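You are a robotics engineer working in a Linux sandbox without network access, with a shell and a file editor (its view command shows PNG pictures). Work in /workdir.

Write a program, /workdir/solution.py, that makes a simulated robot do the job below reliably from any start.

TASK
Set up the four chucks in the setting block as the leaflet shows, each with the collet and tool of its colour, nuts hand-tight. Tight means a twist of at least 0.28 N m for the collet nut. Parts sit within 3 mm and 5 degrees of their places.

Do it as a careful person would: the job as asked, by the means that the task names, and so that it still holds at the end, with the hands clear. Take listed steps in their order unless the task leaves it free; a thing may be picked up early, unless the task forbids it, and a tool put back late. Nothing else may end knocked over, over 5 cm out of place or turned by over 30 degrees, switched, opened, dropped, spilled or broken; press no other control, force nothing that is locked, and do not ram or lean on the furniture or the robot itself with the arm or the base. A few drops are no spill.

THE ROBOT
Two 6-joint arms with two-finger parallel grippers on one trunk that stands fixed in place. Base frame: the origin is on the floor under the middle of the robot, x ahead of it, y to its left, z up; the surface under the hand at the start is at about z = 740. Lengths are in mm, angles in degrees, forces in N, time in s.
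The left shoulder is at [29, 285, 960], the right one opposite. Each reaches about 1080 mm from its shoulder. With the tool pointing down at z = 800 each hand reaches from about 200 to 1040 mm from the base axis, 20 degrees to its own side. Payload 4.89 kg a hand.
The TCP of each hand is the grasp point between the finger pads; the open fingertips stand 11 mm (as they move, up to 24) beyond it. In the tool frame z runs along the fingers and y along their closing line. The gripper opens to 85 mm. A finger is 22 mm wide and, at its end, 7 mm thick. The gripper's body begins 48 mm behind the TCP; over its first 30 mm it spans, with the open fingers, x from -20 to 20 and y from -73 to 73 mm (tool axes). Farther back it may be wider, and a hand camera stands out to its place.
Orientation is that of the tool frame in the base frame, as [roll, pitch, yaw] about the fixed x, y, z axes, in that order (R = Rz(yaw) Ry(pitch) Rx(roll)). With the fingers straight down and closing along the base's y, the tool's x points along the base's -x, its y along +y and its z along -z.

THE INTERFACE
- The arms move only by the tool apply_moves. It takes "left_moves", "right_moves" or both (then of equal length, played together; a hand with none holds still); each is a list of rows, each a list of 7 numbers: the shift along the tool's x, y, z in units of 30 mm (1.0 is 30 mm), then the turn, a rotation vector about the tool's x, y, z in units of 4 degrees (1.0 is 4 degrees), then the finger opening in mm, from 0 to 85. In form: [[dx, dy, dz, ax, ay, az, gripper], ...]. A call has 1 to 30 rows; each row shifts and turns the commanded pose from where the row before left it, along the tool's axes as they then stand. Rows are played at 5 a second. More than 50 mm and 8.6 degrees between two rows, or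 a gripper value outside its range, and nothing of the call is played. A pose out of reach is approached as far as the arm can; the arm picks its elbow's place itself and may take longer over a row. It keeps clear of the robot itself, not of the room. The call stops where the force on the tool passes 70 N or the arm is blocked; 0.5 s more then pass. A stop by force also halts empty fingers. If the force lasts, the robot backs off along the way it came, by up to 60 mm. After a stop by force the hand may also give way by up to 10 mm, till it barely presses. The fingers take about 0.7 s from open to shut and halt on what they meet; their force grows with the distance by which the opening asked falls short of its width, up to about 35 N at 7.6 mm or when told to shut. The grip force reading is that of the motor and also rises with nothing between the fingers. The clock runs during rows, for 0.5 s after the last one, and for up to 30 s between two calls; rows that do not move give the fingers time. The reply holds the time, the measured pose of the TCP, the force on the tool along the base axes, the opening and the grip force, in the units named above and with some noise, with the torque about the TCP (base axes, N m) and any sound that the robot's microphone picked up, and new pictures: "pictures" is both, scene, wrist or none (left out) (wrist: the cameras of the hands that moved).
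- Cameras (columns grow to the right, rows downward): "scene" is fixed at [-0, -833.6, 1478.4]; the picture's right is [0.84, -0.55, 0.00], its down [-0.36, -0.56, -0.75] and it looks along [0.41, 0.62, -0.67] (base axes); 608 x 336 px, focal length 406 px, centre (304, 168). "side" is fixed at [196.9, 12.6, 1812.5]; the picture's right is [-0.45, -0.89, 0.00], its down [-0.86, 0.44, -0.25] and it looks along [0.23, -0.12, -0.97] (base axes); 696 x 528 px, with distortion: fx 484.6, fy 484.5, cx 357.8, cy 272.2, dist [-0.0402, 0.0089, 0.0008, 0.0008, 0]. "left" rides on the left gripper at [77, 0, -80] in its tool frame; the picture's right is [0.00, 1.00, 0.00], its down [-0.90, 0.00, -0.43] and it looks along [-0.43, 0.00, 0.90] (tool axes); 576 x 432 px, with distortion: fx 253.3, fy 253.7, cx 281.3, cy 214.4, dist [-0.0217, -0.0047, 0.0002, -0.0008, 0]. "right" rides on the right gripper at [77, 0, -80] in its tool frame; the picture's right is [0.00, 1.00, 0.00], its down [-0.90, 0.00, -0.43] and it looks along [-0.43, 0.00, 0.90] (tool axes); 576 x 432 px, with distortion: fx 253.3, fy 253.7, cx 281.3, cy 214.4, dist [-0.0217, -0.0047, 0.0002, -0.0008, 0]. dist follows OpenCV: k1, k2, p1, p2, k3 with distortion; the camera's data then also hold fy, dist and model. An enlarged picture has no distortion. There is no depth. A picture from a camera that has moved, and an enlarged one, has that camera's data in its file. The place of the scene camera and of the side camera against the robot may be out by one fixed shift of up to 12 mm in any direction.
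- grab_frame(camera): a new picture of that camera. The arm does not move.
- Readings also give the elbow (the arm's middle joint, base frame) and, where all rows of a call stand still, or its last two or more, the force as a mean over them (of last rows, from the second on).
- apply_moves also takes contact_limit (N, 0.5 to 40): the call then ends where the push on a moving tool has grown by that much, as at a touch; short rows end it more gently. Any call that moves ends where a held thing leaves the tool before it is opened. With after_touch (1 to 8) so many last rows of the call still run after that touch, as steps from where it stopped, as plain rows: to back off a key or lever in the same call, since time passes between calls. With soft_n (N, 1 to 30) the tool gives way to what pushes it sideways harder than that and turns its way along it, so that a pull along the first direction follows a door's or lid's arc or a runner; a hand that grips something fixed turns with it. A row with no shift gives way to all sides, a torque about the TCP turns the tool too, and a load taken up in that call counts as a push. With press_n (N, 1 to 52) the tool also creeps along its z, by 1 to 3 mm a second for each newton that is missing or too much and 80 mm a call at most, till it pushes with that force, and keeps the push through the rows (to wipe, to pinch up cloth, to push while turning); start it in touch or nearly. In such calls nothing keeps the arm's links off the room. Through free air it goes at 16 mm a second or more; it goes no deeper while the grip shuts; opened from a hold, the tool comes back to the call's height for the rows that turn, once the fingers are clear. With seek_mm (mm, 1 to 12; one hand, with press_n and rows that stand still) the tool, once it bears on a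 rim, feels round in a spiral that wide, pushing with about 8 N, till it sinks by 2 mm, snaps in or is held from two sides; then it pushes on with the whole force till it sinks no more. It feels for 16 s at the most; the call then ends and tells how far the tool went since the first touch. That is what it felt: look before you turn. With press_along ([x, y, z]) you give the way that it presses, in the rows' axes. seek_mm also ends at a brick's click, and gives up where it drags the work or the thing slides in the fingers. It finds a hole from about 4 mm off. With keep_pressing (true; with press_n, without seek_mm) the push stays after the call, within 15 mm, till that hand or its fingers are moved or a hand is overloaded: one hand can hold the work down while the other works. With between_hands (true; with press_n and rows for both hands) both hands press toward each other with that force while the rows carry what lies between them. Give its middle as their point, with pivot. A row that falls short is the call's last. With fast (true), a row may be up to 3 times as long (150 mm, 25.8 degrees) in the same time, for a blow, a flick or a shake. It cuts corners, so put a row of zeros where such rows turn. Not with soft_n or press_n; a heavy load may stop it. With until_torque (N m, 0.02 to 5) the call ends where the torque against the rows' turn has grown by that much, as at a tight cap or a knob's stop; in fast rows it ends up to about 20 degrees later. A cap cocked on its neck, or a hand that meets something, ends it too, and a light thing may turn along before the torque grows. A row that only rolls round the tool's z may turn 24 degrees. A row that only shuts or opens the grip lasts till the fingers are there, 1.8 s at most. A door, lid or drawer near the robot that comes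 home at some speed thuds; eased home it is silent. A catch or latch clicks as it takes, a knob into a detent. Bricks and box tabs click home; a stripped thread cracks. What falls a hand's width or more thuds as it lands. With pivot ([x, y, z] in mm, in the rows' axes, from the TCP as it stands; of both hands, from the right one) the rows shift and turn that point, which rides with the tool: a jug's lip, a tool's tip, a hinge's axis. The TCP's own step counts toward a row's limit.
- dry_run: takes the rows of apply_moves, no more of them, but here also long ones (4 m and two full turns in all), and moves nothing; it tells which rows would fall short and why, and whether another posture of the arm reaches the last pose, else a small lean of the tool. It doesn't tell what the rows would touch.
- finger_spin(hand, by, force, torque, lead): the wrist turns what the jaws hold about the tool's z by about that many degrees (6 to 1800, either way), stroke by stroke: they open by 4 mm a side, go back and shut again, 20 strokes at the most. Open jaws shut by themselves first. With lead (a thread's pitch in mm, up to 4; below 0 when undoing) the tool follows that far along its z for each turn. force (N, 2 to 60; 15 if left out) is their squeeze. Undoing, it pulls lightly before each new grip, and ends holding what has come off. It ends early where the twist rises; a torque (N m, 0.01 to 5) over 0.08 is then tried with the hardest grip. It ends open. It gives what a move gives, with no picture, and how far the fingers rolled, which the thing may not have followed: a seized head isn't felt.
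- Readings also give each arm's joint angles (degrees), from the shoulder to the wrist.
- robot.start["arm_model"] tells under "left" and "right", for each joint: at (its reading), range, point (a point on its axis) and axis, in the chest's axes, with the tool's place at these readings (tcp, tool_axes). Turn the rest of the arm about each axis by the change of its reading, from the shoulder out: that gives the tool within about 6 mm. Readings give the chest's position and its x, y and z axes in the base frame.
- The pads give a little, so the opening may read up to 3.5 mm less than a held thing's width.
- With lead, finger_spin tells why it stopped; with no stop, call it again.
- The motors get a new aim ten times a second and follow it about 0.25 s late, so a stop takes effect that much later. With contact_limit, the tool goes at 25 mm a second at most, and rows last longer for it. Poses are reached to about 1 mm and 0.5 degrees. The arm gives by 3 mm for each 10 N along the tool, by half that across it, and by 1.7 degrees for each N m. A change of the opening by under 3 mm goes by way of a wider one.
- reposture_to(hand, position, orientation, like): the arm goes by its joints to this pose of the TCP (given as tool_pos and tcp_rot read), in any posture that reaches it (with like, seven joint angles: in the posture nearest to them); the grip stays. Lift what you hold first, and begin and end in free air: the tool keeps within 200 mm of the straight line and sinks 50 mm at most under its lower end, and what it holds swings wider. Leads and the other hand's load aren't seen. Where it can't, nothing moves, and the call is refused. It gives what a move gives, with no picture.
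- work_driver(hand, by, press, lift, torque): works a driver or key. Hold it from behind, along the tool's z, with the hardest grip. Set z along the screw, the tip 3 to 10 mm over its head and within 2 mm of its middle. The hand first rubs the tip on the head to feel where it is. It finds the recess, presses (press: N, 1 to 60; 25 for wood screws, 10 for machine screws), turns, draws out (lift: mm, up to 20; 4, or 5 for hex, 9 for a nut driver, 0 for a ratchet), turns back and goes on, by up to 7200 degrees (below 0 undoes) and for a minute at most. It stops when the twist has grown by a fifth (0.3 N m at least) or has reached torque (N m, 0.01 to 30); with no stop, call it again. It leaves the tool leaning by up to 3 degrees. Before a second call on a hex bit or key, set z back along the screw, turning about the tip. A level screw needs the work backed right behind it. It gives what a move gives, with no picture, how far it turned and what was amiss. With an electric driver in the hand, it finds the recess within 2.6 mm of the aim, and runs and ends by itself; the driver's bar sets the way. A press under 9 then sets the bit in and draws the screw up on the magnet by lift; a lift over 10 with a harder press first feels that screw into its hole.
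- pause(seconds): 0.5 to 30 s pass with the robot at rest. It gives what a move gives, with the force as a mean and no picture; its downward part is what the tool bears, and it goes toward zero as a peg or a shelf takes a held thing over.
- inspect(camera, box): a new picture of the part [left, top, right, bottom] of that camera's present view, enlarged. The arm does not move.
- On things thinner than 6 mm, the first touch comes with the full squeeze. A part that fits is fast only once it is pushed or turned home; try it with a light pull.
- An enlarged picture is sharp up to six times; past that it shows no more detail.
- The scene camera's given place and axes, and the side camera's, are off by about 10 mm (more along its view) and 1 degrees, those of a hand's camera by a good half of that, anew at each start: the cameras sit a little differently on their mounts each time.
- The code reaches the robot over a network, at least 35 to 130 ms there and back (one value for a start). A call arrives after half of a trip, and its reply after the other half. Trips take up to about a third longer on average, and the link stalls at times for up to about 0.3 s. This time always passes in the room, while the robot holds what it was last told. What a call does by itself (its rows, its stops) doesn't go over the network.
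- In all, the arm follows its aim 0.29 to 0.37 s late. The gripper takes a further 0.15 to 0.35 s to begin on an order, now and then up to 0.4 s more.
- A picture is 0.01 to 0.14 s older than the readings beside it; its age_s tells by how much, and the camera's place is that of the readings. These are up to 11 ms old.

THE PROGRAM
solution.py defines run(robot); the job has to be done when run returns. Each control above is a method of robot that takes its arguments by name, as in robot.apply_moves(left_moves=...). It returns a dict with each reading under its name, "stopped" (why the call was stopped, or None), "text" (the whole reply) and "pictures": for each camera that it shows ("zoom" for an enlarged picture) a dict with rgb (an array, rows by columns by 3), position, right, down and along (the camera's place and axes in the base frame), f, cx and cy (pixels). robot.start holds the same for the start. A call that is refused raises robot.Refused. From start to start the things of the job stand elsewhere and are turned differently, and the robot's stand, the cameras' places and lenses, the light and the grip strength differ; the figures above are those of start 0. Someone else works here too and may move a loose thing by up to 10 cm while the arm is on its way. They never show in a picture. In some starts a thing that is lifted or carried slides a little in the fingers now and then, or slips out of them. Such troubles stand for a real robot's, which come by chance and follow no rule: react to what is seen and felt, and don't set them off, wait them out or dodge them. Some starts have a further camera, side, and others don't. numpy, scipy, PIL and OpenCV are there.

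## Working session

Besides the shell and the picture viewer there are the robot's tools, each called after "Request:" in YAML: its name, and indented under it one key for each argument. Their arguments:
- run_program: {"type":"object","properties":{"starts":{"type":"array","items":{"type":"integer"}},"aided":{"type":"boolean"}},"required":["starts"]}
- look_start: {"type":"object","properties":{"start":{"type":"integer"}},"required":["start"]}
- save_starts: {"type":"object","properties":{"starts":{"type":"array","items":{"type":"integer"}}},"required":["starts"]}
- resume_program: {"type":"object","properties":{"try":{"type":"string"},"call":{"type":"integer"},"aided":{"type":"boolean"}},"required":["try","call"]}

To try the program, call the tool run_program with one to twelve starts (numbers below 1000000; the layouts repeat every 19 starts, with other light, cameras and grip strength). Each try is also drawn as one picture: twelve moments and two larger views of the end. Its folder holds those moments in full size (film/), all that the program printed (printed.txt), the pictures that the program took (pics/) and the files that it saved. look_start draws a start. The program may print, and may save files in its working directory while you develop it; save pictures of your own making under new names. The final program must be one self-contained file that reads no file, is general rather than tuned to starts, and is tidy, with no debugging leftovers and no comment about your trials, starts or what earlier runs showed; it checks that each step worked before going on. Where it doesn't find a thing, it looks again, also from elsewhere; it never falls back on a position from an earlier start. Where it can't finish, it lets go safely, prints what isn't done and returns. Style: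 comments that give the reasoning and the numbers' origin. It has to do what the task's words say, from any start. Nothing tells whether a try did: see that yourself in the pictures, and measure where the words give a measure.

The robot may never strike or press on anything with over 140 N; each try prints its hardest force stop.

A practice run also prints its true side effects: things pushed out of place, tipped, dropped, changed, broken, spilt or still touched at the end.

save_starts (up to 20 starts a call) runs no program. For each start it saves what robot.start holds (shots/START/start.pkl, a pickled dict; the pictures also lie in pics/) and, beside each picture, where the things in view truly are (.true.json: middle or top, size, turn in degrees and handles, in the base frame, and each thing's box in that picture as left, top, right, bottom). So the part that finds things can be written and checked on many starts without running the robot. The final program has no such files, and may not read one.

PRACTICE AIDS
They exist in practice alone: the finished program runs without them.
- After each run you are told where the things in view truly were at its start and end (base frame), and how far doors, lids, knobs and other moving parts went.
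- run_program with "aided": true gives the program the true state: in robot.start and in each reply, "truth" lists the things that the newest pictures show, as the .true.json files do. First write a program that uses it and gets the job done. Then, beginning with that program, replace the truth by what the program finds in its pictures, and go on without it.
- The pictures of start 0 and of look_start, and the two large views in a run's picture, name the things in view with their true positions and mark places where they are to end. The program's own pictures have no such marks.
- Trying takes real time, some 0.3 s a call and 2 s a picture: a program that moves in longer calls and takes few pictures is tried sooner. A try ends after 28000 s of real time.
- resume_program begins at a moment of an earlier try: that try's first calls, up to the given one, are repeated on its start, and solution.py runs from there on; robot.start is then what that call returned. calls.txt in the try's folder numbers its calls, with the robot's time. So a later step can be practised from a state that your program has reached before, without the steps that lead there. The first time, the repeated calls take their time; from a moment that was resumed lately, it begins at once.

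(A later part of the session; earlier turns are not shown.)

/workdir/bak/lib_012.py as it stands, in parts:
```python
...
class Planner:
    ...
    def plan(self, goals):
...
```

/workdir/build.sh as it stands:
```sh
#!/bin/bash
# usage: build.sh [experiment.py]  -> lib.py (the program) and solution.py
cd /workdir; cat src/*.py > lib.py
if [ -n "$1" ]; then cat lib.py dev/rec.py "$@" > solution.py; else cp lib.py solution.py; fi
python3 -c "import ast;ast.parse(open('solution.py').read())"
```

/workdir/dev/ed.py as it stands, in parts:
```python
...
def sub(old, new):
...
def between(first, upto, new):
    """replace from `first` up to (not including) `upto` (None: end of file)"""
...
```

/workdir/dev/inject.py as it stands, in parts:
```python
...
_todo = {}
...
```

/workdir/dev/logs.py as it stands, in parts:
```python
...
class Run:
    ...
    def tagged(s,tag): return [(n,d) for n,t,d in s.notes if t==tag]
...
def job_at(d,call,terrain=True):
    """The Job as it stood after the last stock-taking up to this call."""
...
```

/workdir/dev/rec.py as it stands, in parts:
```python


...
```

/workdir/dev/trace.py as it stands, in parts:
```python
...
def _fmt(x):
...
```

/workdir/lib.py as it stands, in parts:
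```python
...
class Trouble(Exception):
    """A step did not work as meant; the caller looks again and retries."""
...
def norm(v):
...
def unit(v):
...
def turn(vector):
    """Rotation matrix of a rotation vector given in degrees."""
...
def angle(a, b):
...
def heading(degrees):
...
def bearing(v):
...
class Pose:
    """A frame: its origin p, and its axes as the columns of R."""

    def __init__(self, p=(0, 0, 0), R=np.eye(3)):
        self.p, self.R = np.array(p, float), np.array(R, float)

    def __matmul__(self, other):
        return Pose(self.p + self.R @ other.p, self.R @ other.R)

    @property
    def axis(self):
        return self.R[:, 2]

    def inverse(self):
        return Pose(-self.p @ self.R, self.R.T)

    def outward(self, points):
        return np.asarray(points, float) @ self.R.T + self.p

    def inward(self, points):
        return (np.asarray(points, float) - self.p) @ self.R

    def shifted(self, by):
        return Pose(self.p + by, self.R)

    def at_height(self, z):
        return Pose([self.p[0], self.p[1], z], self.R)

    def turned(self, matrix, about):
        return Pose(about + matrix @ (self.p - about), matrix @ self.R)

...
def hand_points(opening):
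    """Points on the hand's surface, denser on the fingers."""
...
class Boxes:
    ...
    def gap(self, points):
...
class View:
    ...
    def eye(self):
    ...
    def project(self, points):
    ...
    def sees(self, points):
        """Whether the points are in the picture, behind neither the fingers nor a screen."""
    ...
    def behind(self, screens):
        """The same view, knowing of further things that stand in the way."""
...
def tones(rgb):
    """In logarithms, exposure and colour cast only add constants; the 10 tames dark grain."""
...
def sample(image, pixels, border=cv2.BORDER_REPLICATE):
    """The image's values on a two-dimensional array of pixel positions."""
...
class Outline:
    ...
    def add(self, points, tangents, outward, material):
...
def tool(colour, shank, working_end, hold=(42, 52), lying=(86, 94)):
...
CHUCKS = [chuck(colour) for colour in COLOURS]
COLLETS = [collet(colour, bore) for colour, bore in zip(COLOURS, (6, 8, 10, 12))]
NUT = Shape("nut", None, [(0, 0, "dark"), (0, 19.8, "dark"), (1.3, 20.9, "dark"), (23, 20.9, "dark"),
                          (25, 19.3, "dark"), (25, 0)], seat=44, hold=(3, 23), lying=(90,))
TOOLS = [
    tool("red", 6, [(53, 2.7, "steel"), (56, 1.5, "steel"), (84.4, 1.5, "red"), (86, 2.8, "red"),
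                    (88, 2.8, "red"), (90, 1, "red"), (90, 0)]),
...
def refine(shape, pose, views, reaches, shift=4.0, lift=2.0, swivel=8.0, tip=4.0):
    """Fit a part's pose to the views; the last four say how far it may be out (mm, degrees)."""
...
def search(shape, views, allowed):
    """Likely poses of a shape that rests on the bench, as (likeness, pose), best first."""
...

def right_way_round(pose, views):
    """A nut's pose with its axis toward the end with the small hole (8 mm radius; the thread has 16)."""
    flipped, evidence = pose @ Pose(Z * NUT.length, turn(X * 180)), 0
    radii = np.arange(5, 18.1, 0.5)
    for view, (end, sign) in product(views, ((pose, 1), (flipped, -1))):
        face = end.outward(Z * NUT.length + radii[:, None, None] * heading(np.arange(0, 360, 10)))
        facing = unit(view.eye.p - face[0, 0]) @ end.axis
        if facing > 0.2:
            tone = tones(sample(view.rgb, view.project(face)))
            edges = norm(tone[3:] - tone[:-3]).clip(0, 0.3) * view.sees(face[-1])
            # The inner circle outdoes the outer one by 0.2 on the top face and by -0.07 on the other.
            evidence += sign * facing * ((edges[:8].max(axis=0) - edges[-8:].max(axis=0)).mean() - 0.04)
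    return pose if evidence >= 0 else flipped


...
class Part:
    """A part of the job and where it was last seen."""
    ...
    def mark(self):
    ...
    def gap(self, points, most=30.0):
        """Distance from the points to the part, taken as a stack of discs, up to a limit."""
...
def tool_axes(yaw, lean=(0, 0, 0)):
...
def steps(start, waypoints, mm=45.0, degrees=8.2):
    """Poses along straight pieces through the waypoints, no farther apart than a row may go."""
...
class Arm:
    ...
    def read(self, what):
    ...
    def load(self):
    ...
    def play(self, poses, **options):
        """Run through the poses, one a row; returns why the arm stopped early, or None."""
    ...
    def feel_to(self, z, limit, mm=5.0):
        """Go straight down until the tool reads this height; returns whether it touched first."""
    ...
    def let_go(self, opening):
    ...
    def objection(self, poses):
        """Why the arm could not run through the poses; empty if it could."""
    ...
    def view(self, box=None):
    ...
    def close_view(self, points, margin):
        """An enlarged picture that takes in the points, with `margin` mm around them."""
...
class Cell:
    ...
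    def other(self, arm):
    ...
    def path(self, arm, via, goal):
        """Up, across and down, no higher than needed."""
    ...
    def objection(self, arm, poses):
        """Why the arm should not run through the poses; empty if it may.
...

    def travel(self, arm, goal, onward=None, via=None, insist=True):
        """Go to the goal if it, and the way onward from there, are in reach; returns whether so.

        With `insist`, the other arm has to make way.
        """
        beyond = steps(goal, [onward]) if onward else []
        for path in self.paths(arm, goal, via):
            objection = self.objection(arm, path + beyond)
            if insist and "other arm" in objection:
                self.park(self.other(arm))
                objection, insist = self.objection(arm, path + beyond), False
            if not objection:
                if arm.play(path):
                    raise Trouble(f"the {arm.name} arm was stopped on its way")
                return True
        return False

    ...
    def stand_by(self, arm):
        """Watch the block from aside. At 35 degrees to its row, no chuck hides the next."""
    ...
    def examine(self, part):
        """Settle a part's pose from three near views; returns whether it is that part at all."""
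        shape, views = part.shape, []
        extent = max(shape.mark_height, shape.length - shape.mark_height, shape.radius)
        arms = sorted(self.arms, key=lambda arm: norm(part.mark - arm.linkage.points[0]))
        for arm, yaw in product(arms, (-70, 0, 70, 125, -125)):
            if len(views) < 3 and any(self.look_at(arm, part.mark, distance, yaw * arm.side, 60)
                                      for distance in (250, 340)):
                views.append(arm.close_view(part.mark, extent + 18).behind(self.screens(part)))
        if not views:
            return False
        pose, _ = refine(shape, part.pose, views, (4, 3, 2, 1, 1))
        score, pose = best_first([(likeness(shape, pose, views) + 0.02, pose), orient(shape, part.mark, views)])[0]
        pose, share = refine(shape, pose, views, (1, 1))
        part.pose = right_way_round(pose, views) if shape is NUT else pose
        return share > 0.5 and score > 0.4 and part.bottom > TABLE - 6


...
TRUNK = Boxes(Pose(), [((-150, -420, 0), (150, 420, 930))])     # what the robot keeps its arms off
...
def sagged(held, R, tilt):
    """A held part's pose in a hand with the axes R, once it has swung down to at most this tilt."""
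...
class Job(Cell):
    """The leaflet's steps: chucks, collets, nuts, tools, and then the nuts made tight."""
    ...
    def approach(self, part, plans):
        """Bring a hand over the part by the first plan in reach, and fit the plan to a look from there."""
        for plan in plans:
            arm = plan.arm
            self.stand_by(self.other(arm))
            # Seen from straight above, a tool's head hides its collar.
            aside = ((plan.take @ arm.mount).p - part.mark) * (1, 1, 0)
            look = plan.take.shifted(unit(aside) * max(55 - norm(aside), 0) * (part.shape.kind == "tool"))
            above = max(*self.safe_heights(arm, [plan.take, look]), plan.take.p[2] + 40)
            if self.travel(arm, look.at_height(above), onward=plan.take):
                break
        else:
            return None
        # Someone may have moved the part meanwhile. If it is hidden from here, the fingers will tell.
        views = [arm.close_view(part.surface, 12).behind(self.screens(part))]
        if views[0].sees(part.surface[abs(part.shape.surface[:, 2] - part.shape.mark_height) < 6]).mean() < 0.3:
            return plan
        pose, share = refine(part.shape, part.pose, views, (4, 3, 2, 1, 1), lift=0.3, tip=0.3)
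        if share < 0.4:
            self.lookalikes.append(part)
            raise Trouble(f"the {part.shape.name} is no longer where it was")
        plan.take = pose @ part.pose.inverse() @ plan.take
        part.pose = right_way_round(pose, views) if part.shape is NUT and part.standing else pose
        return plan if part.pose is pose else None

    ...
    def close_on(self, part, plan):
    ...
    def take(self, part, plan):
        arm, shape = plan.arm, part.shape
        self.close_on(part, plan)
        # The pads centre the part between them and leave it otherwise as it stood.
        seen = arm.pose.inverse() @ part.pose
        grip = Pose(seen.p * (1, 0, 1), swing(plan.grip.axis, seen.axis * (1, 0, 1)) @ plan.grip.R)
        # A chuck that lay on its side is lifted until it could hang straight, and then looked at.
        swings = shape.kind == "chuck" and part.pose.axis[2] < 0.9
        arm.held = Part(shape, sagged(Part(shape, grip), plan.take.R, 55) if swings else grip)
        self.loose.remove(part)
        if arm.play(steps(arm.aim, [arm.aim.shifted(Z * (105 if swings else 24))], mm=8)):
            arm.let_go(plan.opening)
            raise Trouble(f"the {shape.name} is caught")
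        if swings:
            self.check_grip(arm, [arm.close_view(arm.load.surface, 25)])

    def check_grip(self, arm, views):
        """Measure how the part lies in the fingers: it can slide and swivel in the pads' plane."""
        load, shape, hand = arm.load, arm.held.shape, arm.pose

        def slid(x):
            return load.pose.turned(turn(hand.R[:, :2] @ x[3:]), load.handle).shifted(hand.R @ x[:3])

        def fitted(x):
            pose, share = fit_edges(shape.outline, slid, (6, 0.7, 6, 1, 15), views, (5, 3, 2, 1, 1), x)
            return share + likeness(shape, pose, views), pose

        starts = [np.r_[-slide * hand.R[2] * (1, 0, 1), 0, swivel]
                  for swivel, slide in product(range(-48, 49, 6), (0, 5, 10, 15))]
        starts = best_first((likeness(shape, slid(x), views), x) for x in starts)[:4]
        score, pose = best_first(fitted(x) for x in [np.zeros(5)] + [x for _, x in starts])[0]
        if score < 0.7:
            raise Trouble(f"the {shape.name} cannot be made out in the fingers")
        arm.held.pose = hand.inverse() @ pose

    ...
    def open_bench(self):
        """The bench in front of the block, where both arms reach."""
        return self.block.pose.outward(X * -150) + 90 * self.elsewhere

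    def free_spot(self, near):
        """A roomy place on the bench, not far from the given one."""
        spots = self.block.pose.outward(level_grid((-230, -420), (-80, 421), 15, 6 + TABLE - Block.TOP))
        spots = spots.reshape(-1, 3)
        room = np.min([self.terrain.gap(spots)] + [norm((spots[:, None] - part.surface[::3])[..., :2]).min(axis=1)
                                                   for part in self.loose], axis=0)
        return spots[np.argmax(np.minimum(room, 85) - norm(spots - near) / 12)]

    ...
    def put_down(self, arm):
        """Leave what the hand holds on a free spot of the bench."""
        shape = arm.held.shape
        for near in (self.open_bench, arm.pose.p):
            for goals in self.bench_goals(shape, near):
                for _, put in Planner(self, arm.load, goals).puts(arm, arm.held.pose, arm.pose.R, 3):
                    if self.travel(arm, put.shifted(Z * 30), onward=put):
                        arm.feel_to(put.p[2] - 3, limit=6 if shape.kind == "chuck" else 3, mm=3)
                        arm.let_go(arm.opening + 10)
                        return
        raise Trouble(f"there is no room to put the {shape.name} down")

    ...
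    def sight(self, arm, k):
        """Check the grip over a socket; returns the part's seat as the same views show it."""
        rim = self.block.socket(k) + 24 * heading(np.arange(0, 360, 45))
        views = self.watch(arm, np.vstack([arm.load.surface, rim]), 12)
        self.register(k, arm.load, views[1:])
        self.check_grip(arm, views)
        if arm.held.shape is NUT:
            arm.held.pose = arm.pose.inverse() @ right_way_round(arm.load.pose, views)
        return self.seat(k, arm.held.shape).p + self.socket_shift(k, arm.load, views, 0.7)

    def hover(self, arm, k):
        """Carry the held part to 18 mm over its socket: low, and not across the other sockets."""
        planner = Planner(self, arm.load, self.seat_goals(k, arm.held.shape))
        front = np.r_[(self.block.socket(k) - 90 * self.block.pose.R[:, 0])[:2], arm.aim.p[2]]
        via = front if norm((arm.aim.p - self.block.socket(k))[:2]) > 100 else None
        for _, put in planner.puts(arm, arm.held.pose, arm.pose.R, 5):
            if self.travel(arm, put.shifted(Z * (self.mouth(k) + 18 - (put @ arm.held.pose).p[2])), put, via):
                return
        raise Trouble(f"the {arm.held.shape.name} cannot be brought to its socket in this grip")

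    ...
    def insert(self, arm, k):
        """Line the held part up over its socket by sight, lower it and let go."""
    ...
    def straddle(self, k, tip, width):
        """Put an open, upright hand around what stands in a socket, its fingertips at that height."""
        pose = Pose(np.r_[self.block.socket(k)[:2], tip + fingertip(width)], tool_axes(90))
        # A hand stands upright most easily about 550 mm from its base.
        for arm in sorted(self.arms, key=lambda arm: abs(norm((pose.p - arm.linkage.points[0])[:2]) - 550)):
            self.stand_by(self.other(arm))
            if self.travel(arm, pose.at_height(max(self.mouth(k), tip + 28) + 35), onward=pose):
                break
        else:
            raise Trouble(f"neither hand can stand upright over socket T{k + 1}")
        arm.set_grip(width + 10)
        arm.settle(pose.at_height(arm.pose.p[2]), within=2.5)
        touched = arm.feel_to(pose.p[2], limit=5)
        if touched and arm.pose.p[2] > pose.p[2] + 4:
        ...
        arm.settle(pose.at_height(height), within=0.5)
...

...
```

```bash
cd /workdir && cat > /tmp/t6.py <<'E'
import sys,pickle; sys.path.insert(0,'/workdir/dev')
from logs import *
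from lib import *
out=pickle.load(open('/tmp/dry.pkl','rb'))
def feats(x):
    pose=Pose(x[3],x[4]); joints,points,axes=x[7:10]
    joins = [*points[2:5], points[5] - 100 * pose.axis, points[5] - 50 * pose.axis]
    links = np.vstack([np.linspace(a, b, 2 + int(norm(b - a) / 40)) for a, b in zip(joins, joins[1:])])
    wrist = np.vstack([np.linspace(a, b, 5) for a, b in zip(joins[1:], joins[2:])])
    hand=pose.outward(hand_points(60))
    sh=np.vstack([np.linspace(points[0]-Z*160,points[0],8),np.linspace(points[0],points[1],8)])
    off=(points[1]-points[2])@axes[1]*axes[1]
    up=np.linspace(points[1],points[2]+off,20)
    d=lambda A,B:norm(A[:,None]-B).min()
    return np.array([TRUNK.gap(links).min(),d(wrist,sh),d(wrist,up),d(hand,sh),d(hand,up),joints[2]])
F=np.array([feats(x) for x in out]); bad=np.array(['body' in x[5] for x in out]); ok=np.array([x[5]=='ok' for x in out])
print('trunk wrist-sh wrist-up hand-sh hand-up elbow')
for k in range(5): print(np.sort(F[ok,k])[[0,1,2,5,10,20,50,100,300]].round())
print(np.sort(F[ok,5])[::-1][[0,1,2,5,10,20,50]])
seen=set()
for x,f in zip(out,F):
    if 'body' in x[5]:
        P=Pose(x[3],x[4]); key=tuple((x[7]/12).round())
        if key in seen: continue
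        seen.add(key)
        print(x[0][-6:],x[1],x[2][0],x[3].round(),'l%.0f@%.0f'%(angle(P.axis,-Z),bearing(-P.axis)),x[6],x[7].round(),f.round())
E
python3 /tmp/t6.py | sed -E 's/ +/ /g; s/\. / /g'
```

```text
trunk wrist-sh wrist-up hand-sh hand-up elbow
[ 0 0 0 0 0 4 49 78 127.]
[147 149 153 155 162 164 176 194 222.]
[136 138 141 143 150 152 162 178 203.]
[ 56 57 57 60 63 74 93 107 158.]
[ 51 56 57 67 72 78 95 109 155.]
[159.76 159.5 158.91 158.65 157.53 157.06 155.48]
art200 733 r [ 244 -341 931.] l5@-119 22.0 [-27 -59 150 91 85 -89.] [211 207 196 63 63 150.]
art200 734 r [ 262 -333 931.] l5@-119 4.0 [-21 -52 149 98 85 -83.] [219 219 200 90 90 149.]
art200 738 r [ 238 -334 935.] l6@10 3.0 [-13 -47 147 94 92 -76.] [223 237 216 92 92 147.]
art200 739 r [ 194 -311 931.] l5@178 40.0 [-14 -71 151 85 89 -14.] [195 185 185 24 19 151.]
art200 985 r [ 243 -345 922.] l4@-118 25.0 [-28 -59 151 92 86 -91.] [203 199 189 59 59 151.]
art200 986 r [ 261 -336 922.] l4@-118 8.0 [-22 -52 151 99 86 -85.] [211 210 193 86 86 151.]
art200 991 r [ 233 -299 921.] l4@174 6.0 [ -4 -53 152 103 90 -10.] [195 202 186 52 52 152.]
art212 286 r [332 -75 784.] l57@-164 25.0 [ 49 55 146 253 117 67.] [ 0 208 190 246 176 146.]
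art212 300 r [329 -70 779.] l57@-164 31.0 [ 50 56 145 252 118 -112.] [ 0 212 195 251 180 145.]
art229 1281 r [ 288 -400 889.] l4@172 5.0 [-33 -46 155 113 88 -19.] [195 177 163 65 65 155.]
art229 1485 l [242 396 957.] l7@0 4.0 [-33 -50 144 88 94 -87.] [246 246 231 84 84 144.]
art229 1490 l [217 381 950.] l16@-12 6.0 [-22 -45 143 85 99 -84.] [236 246 236 78 80 143.]
art229 1491 l [195 350 953.] l7@-33 15.0 [-19 -60 146 81 96 -26.] [223 218 218 64 68 146.]
art229 1496 l [183 333 948.] l7@-52 3.0 [-10 -61 147 83 96 32.] [214 214 214 54 49 147.]
art229 1497 l [198 314 947.] l5@-93 6.0 [ -4 -59 148 89 95 60.] [214 220 209 70 81 148.]
art229 1631 r [ 362 -287 825.] l37@-107 13.0 [-33 -9 160 139 54 19.] [117 145 134 118 118 160.]
art236 1388 r [ 277 -440 892.] l4@-139 5.0 [-49 -49 155 106 86 -91.] [195 183 169 90 90 155.]
art236 1389 r [ 260 -416 892.] l5@179 8.0 [-47 -60 157 100 87 -47.] [180 169 156 38 65 157.]
art236 1438 r [ 310 -436 866.] l45@-107 13.0 [-72 -18 150 93 66 -18.] [203 210 193 46 46 150.]
art236 1439 r [ 311 -418 831.] l50@-107 15.0 [-72 -9 154 101 64 -13.] [182 184 170 51 51 154.]
art236 1542 r [ 286 -428 949.] l11@-121 29.0 [ -54 -51 146 90 80 -120.] [242 236 220 84 84 146.]
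art236 1546 r [ 274 -448 895.] l5@-114 2.0 [ -52 -47 153 104 86 -115.] [200 191 176 87 87 153.]
art236 1617 r [ 303 -412 781.] l20@-88 19.0 [-48 -9 160 136 77 39.] [123 144 133 118 118 160.]
art236 1621 r [ 303 -412 781.] l20@-88 17.0 [ -48 -9 160 136 77 -141.] [123 144 133 136 136 160.]
art236 1711 r [ 287 -427 956.] l11@-120 17.0 [ -53 -51 145 89 80 -120.] [248 242 226 85 85 145.]
art236 1723 r [ 275 -395 905.] l2@126 4.0 [-30 -47 153 108 91 1.] [206 194 179 63 64 153.]
art236 1727 r [ 274 -449 905.] l5@-113 3.0 [ -52 -48 152 102 86 -115.] [208 200 184 86 86 152.]
art236 1896 r [ 272 -445 895.] l4@-120 5.0 [ -52 -49 154 103 86 -108.] [198 188 173 83 83 154.]
art236 1904 r [ 281 -376 859.] l28@104 3.0 [ 6 -21 159 142 118 15.] [135 152 140 106 117 159.]
art233 379 r [ 459 -131 895.] l80@180 3.0 [ 37 51 136 265 127 7.] [ 53 281 209 284 179 136.]
art233 381 r [ 370 -468 823.] l17@135 6.0 [ -31 -4 160 173 94 -100.] [108 143 132 188 181 160.]
art233 550 r [457 -54 896.] l80@180 5.0 [ 47 50 126 252 136 11.] [ 51 350 258 349 220 126.]
art248 1385 l [ 217 394 1061.] l4@112 5.0 [ -59 -65 130 62 87 -121.] [209 300 293 85 83 130.]
art248 1386 l [ 217 406 1061.] l5@109 11.0 [ -65 -65 130 61 87 -135.] [208 299 292 85 83 130.]
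art248 1704 r [457 -31 896.] l80@-180 4.0 [ 49 50 123 248 138 12.] [ 51 371 270 369 231 123.]
art251 1329 r [ 406 -257 765.] l55@165 34.0 [ 24 63 151 262 121 -156.] [ 3 161 155 211 143 151.]
art255 974 r [ 252 -523 924.] l4@-169 5.0 [-72 -51 150 100 86 -86.] [231 211 194 89 89 150.]
art255 975 r [ 246 -516 924.] l5@179 14.0 [-74 -56 151 97 86 -74.] [223 206 189 74 74 151.]
start2 205 l [354 414 959.] l30@160 5.0 [ -59 -60 152 99 60 -125.] [226 197 182 104 104 152.]
start2 206 l [351 477 921.] l32@168 25.0 [ -73 -57 157 103 58 -143.] [191 163 150 89 89 157.]
start2 545 r [ 306 -486 1016.] l19@-159 25.0 [-73 -55 139 83 71 -90.] [275 276 258 119 119 139.]
start2 551 r [ 269 -446 1031.] l19@-120 7.0 [ -72 -54 133 67 76 -117.] [282 285 281 83 83 133.]
start2 602 l [ 265 358 1032.] l18@125 18.0 [-55 -63 135 66 73 -99.] [222 270 268 82 82 135.]
art281 775 r [ 462 -249 893.] l80@150 12.0 [ 34 51 135 255 152 19.] [ 76 288 227 288 179 135.]
art281 897 r [ 461 -248 922.] l82@150 18.0 [ 34 46 136 254 153 16.] [ 78 293 226 286 178 136.]
art281 1000 r [ 357 -278 792.] l31@-102 5.0 [-26 2 160 153 59 54.] [100 146 135 169 169 160.]
art281 1209 r [ 296 -409 1054.] l25@-125 8.0 [ -66 -53 131 64 69 -128.] [283 298 292 107 107 131.]
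```

```bash
cd /workdir && cat > /tmp/e4.py <<'E'
import sys; sys.path.insert(0,'/workdir/dev')
from ed import *
between('''def right_way_round(pose, views):''',None,'''def nut_top(pose, view):
    """How much a nut's end looks like its top, with the small hole (8 mm radius; the thread has 16)."""
    face = pose.outward(Z * NUT.length + np.arange(5, 18.1, 0.5)[:, None, None] * heading(np.arange(0, 360, 10)))
    facing = unit(view.eye.p - face[0, 0]) @ pose.axis
    tone = tones(sample(view.rgb, view.project(face)))
    edges = norm(tone[3:] - tone[:-3]).clip(0, 0.3) * view.sees(face[-1])
    # The inner circle outdoes the outer one by 0.2 on the top face and by -0.07 on the other.
    return (facing > 0.2) * facing * ((edges[:8].max(axis=0) - edges[-8:].max(axis=0)).mean() - 0.04)


def flutes(pose, view):
    """How much the reamer's working end looks striped along its length."""
    across = unit(np.cross(pose.axis, view.eye.p - pose.p))
    rod = pose.outward(np.outer(np.arange(62, 84), Z))
    tone = tones(sample(view.rgb, view.project(rod[:, None] + np.outer(np.arange(-3.5, 3.6, 0.5), across))))
    ripple = (tone[:, 4:] - 2 * tone[:, 2:-2] + tone[:, :-4]).mean(axis=(0, 2))
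    # The flutes ripple by 0.3 and more, the smooth shank by about 0.1.
    return view.sees(rod).all() * (abs(ripple).mean() - 0.2)


def right_way_round(shape, pose, views):
    """A nut and the reamer have much the same outline either way round, so their surface decides."""
    sign = {NUT: nut_top, REAMER: flutes}.get(shape)
    flipped = pose @ Pose(Z * 2 * shape.mark_height, turn(X * 180))
    return max(pose, flipped, key=lambda end: sum(sign(end, view) for view in views)) if sign else pose
''')
between('''TOOLS = [
    tool("red"''',None,'''STYLUS = tool("red", 6, [(53, 2.7, "steel"), (56, 1.5, "steel"), (84.4, 1.5, "red"), (86, 2.8, "red"),
                         (88, 2.8, "red"), (90, 1, "red"), (90, 0)])
DRILL = tool("yellow", 8, [(53, 4, "yellow"), (97.8, 4, "yellow"), (100, 0)])
REAMER = tool("green", 10, [(53, 5, "steel"), (96, 5, "steel"), (97, 4, "steel"), (97, 0)])
COUNTERSINK = tool("blue", 12, [(53, 5.5, "steel"), (60, 5.5, "steel"), (63, 10.5, "steel"),
                                (70.5, 10.5, "steel"), (80, 0)], hold=(62, 71), lying=(86,))
TOOLS = [STYLUS, DRILL, REAMER, COUNTERSINK]
''')
sub('''        pose, share = refine(shape, pose, views, (1, 1))
        part.pose = right_way_round(pose, views) if shape is NUT else pose
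''','''        part.pose, share = refine(shape, right_way_round(shape, pose, views), views, (1, 1))
''')
sub('''        part.pose = right_way_round(pose, views) if part.shape is NUT and part.standing else pose''',
    '''        part.pose = right_way_round(NUT, pose, views) if part.shape is NUT and part.standing else pose''')
sub('''right_way_round(arm.load.pose, views)''','''right_way_round(NUT, arm.load.pose, views)''')
sub('''    def travel(self, arm, goal, onward=None, via=None, insist=True):
        """Go to the goal if it, and the way onward from there, are in reach; returns whether so.
''','''    def travel(self, arm, goal, onward=(), via=None, insist=True):
        """Go to the goal if it, and the poses onward from there, are in reach; returns whether so.
''')
sub('''        beyond = steps(goal, [onward]) if onward else []''','''        beyond = steps(goal, onward)''')
sub('''look.at_height(above), onward=plan.take):''','''look.at_height(above), onward=[plan.take, plan.take.shifted(part.lift)]):''')
sub('''put.shifted(Z * 30), onward=put):''','''put.shifted(Z * 30), onward=[put]):''')
sub('''(put @ arm.held.pose).p[2])), put, via):''','''(put @ arm.held.pose).p[2])), [put], via):''')
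sub('''tip + 28) + 35), onward=pose):''','''tip + 28) + 35), onward=[pose]):''')
sub('''    @property
    def surface(self):
        return self.pose.outward(self.shape.surface)
''','''    @property
    def swings(self):
        """Whether its weight may swivel it in the fingers as it is lifted."""
        return self.shape.kind == "chuck" and self.pose.axis[2] < 0.9

    @property
    def lift(self):
        """The first move once it is gripped: just clear, or until it could hang straight."""
        return Z * (105 if self.swings else 24)

    @property
    def surface(self):
        return self.pose.outward(self.shape.surface)
''')
between('''        # A chuck that lay on its side is lifted until''','''    def check_grip''','''        arm.held = Part(shape, sagged(Part(shape, grip), plan.take.R, 55) if part.swings else grip)
        self.loose.remove(part)
        if arm.play(steps(arm.aim, [arm.aim.shifted(part.lift)], mm=8)):
            self.misses = misses
            arm.feel_to(plan.take.p[2], limit=6)
            arm.let_go(plan.opening)
            raise Trouble(f"the {shape.name} cannot be lifted in this grip")
        if part.swings:
            self.check_grip(arm, [arm.close_view(arm.load.surface, 25)])

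''')
sub('''        arm, shape = plan.arm, part.shape
        self.close_on(part, plan)
''','''        arm, shape, misses = plan.arm, part.shape, self.misses + [plan.take]
        self.close_on(part, plan)
''')
sub('''        """The bench in front of the block, where both arms reach."""
        return self.block.pose.outward(X * -150) + 90 * self.elsewhere
''','''        """The bench nearer than the block and midway between the arms, where both move freely."""
        return self.block.pose.outward(X * -150) * (1, 0, 1) + 90 * self.elsewhere
''')
sub('''np.minimum(room, 85) - norm(spots - near) / 12)''','''np.minimum(room, 85) - norm(spots - near) / 10)''')
E
python3 /tmp/e4.py; ./build.sh; awk 'length>120' lib.py; grep -n "right_way_round" lib.py dev/*.py | cut -c1-140; cat > /tmp/t7.py <<'E'
import sys,re,glob,os; sys.path.insert(0,'/workdir/dev'); sys.path.insert(0,'/workdir/bak')
from logs import *
from lib import *
import lib_023 as old
same=tot=0
for d in sorted(glob.glob('/workdir/runs/01[59]*')+glob.glob('/workdir/runs/02[0124]*')):
    L=open(d+'/out.txt').read().split('\n')
    ns=[int(L[i+3].split()[0]) for i,l in enumerate(L) if re.search(r'\d +examine +<green tool',l) and i+4<len(L) and 'True' in L[i+4]]
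    try: r,j=job_at(os.path.basename(d),10**6,False)
    except Exception: continue
    res=[]
    for n in ns:
        f=[x for a,x in r.tagged('fit') if a==n and x['shape']=='green tool'][-1]
        pose=Pose(f['p'],f['R']); vs=[r.view(k).behind([j.block]) for k in f['views']]
        res.append((n,int(right_way_round(REAMER,pose,vs) is pose)))
    if res: print(d[-12:],res)
    for a,f in r.tagged('fit'):
        if f['shape']=='nut' and f['share']>.5 and f['p'][2]<800:
            pose=Pose(f['p'],f['R']); vs=[r.view(k) for k in f['views']]
            tot+=1; same+=(right_way_round(NUT,pose,vs) is pose)==(old.right_way_round(pose,vs) is pose)
print(same,tot)
E
python3 /tmp/t7.py; cat dev/e_slide.py | head -40
```

```text
lib.py:840:def right_way_round(shape, pose, views):
lib.py:1495:        part.pose, share = refine(shape, right_way_round(shape, pose, views), views, (1, 1))
lib.py:1829:        part.pose = right_way_round(NUT, pose, views) if part.shape is NUT and part.standing else pose
lib.py:2013:            arm.held.pose = arm.pose.inverse() @ right_way_round(NUT, arm.load.pose, views)
015_start232 [(1746, 1), (1926, 1), (2007, 1), (2124, 1), (2205, 1)]
015_start242 [(1539, 1), (1643, 1)]
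015_start246 [(1218, 1)]
019_start249 [(1125, 1), (1350, 1), (1444, 1), (1534, 1)]
019_start252 [(1301, 1), (1396, 1)]
019_start256 [(1139, 1), (1214, 1), (1296, 1), (1377, 1), (1458, 1), (1620, 1), (1629, 1), (1710, 1), (1791, 0), (1872, 1)]
s/021_start2 [(136, 1), (233, 1), (261, 1), (279, 1)]
s/021_start4 [(138, 1), (215, 1), (234, 1), (263, 1), (291, 1)]
022_start268 [(2099, 1)]
024_start281 [(752, 0), (989, 0), (1112, 1), (1121, 1), (1327, 1)]
176 176
# ---- development: sliding and toppling
def _find(j, shape, near=None):
    c = [p for p in j.loose if p.shape is shape]
    return min(c, key=lambda p: 0 if near is None else norm(p.mark - near))
def _move(j, part, tilt):
    spot = j.free_spot(j.open_bench)
    goals = [part.shape.resting(spot, s * tilt, yaw).shifted(Z) for yaw in range(0, 360, 30) for s in (1, -1)]
    plan = j.approach(part, Planner(j, part, goals).plans()); j.take(part, plan)
    j.bench_goals = lambda *a: [goals]
    arm = plan.arm; held = arm.held; j.put_down(arm); del j.bench_goals
    p = Part(part.shape, arm.pose @ held.pose); j.loose.append(p); j.rise(arm); j.examine(p); return p
def _slide(j, part, lo, hi):
    m0 = part.mark
    ok = j.rub(part, lambda P: (w for w in _leaned(P, lo, hi)))
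    for a in j.arms: j.rise(a)
    part.pose = part.pose.shifted(_way[0] * .8); e = j.examine(part)
    if not e: part.pose = part.pose.shifted(m0 - part.mark); e = j.examine(part)
    print('slide', part.shape.name, lo, hi, ok, e, 'asked', _way[0], 'went', part.mark - m0, _fmt(part))
_way = [0]; _rd = Job.reach_down
def _reach(j, part, plan):
    if plan.shifts: _way[0] = plan.shifts[0]; print(_fmt(plan))
    return _rd(j, part, plan)
Job.reach_down = _reach
def _leaned(P, lo, hi):
    pc = P.place_cost; P.place_cost = lambda h, o: pc(h, o) if lo <= angle(h.axis, -Z) <= hi else np.inf
    return P.slides()
def _work(j):
    j.get_bearings()
    Job.open_bench = np.array([430, 250, 746.]); Job.free_spot = lambda j, near: _spot(j)
    for f in (_tool, _collet):
        try: f(j)
        except Exception: print(traceback.format_exc()[-400:]); j.free_hands(); j.survey()
def _spot(j):
    spots = level_grid((380, -500), (600, 400), 15, 746).reshape(-1, 3)
    room = np.min([j.terrain.gap(spots) * 1.3] + [norm((spots[:, None] - p.surface[::3])[..., :2]).min(axis=1) for p in j.loose], axis=0)
    return spots[np.argmax(np.minimum(room, 130) - abs(spots[:, 1]) / 30 - abs(spots[:, 0] - 480) / 10)]
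def _tool(j):
    t = _move(j, [p for p in j.loose if p.shape in TOOLS[2:3]][-1], 90)
    j.survey(); t = _find(j, t.shape); j.examine(t)
    _slide(j, t, 10, 20); _slide(j, t, 40, 43); _slide(j, t, 44, 46)
```

```bash
cd /workdir && cat > dev/inject2.py <<'E'
# ---- development: fewer drops, one forced put-down, and a test of one pose
LIMIT = 5200
_put = set()
def _plan_drops(seed):
    g = _rnd.Random(seed)
    a, b = g.sample([s.name for s in CHUCKS], 2)
    for name in (a, g.choice([s.name for s in TOOLS + COLLETS[:1]] + ['green tool', 'nut'])):
        _todo[name] = g.uniform(0.2, 0.95)
    _put.add(g.choice([b, b, 'green tool', g.choice(TOOLS).name]))
_hv2 = Job.hover
def _hover2(j, a, k):
    if a.held.shape.name in _put and a.held.shape.name not in _todo:
        _put.clear(); raise Trouble('dev put-down')
    return _hv2(j, a, k)
Job.hover = _hover2
_gb = Job.get_bearings
def _bearings(j):
    _gb(j)
    if norm(j.block.pose.p[:2] - (480, -220)) < 10 and any(norm(p.mark[:2] - (241, -642)) < 10 for p in j.loose):
        right, left = j.arms
        j.stand_by(left)
        pose = Pose([250, -175, 825], tool_axes(90) @ turn(Y * -30))
        if bearing(-pose.axis) < 0: pose = Pose(pose.p, tool_axes(90) @ turn(Y * 30))
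        print('test', _fmt(pose), j.travel(right, pose), _fmt(left.pose), right.objection(steps(right.aim, [pose.shifted(Z * 48)], mm=8))[:200])
        j.stand_by(right)
Job.get_bearings = _bearings
E
cp lib.py bak/lib_025.py; ./build.sh dev/trace.py dev/inject.py dev/inject2.py; python3 -c "
import os;os.chdir('/tmp');exec(open('/workdir/solution.py').read());_plan_drops('a');print(_todo,_put)"
```

```text
{'green chuck': 0.6565500538791387, 'red tool': 0.7138056444611691} {'blue chuck'}
```

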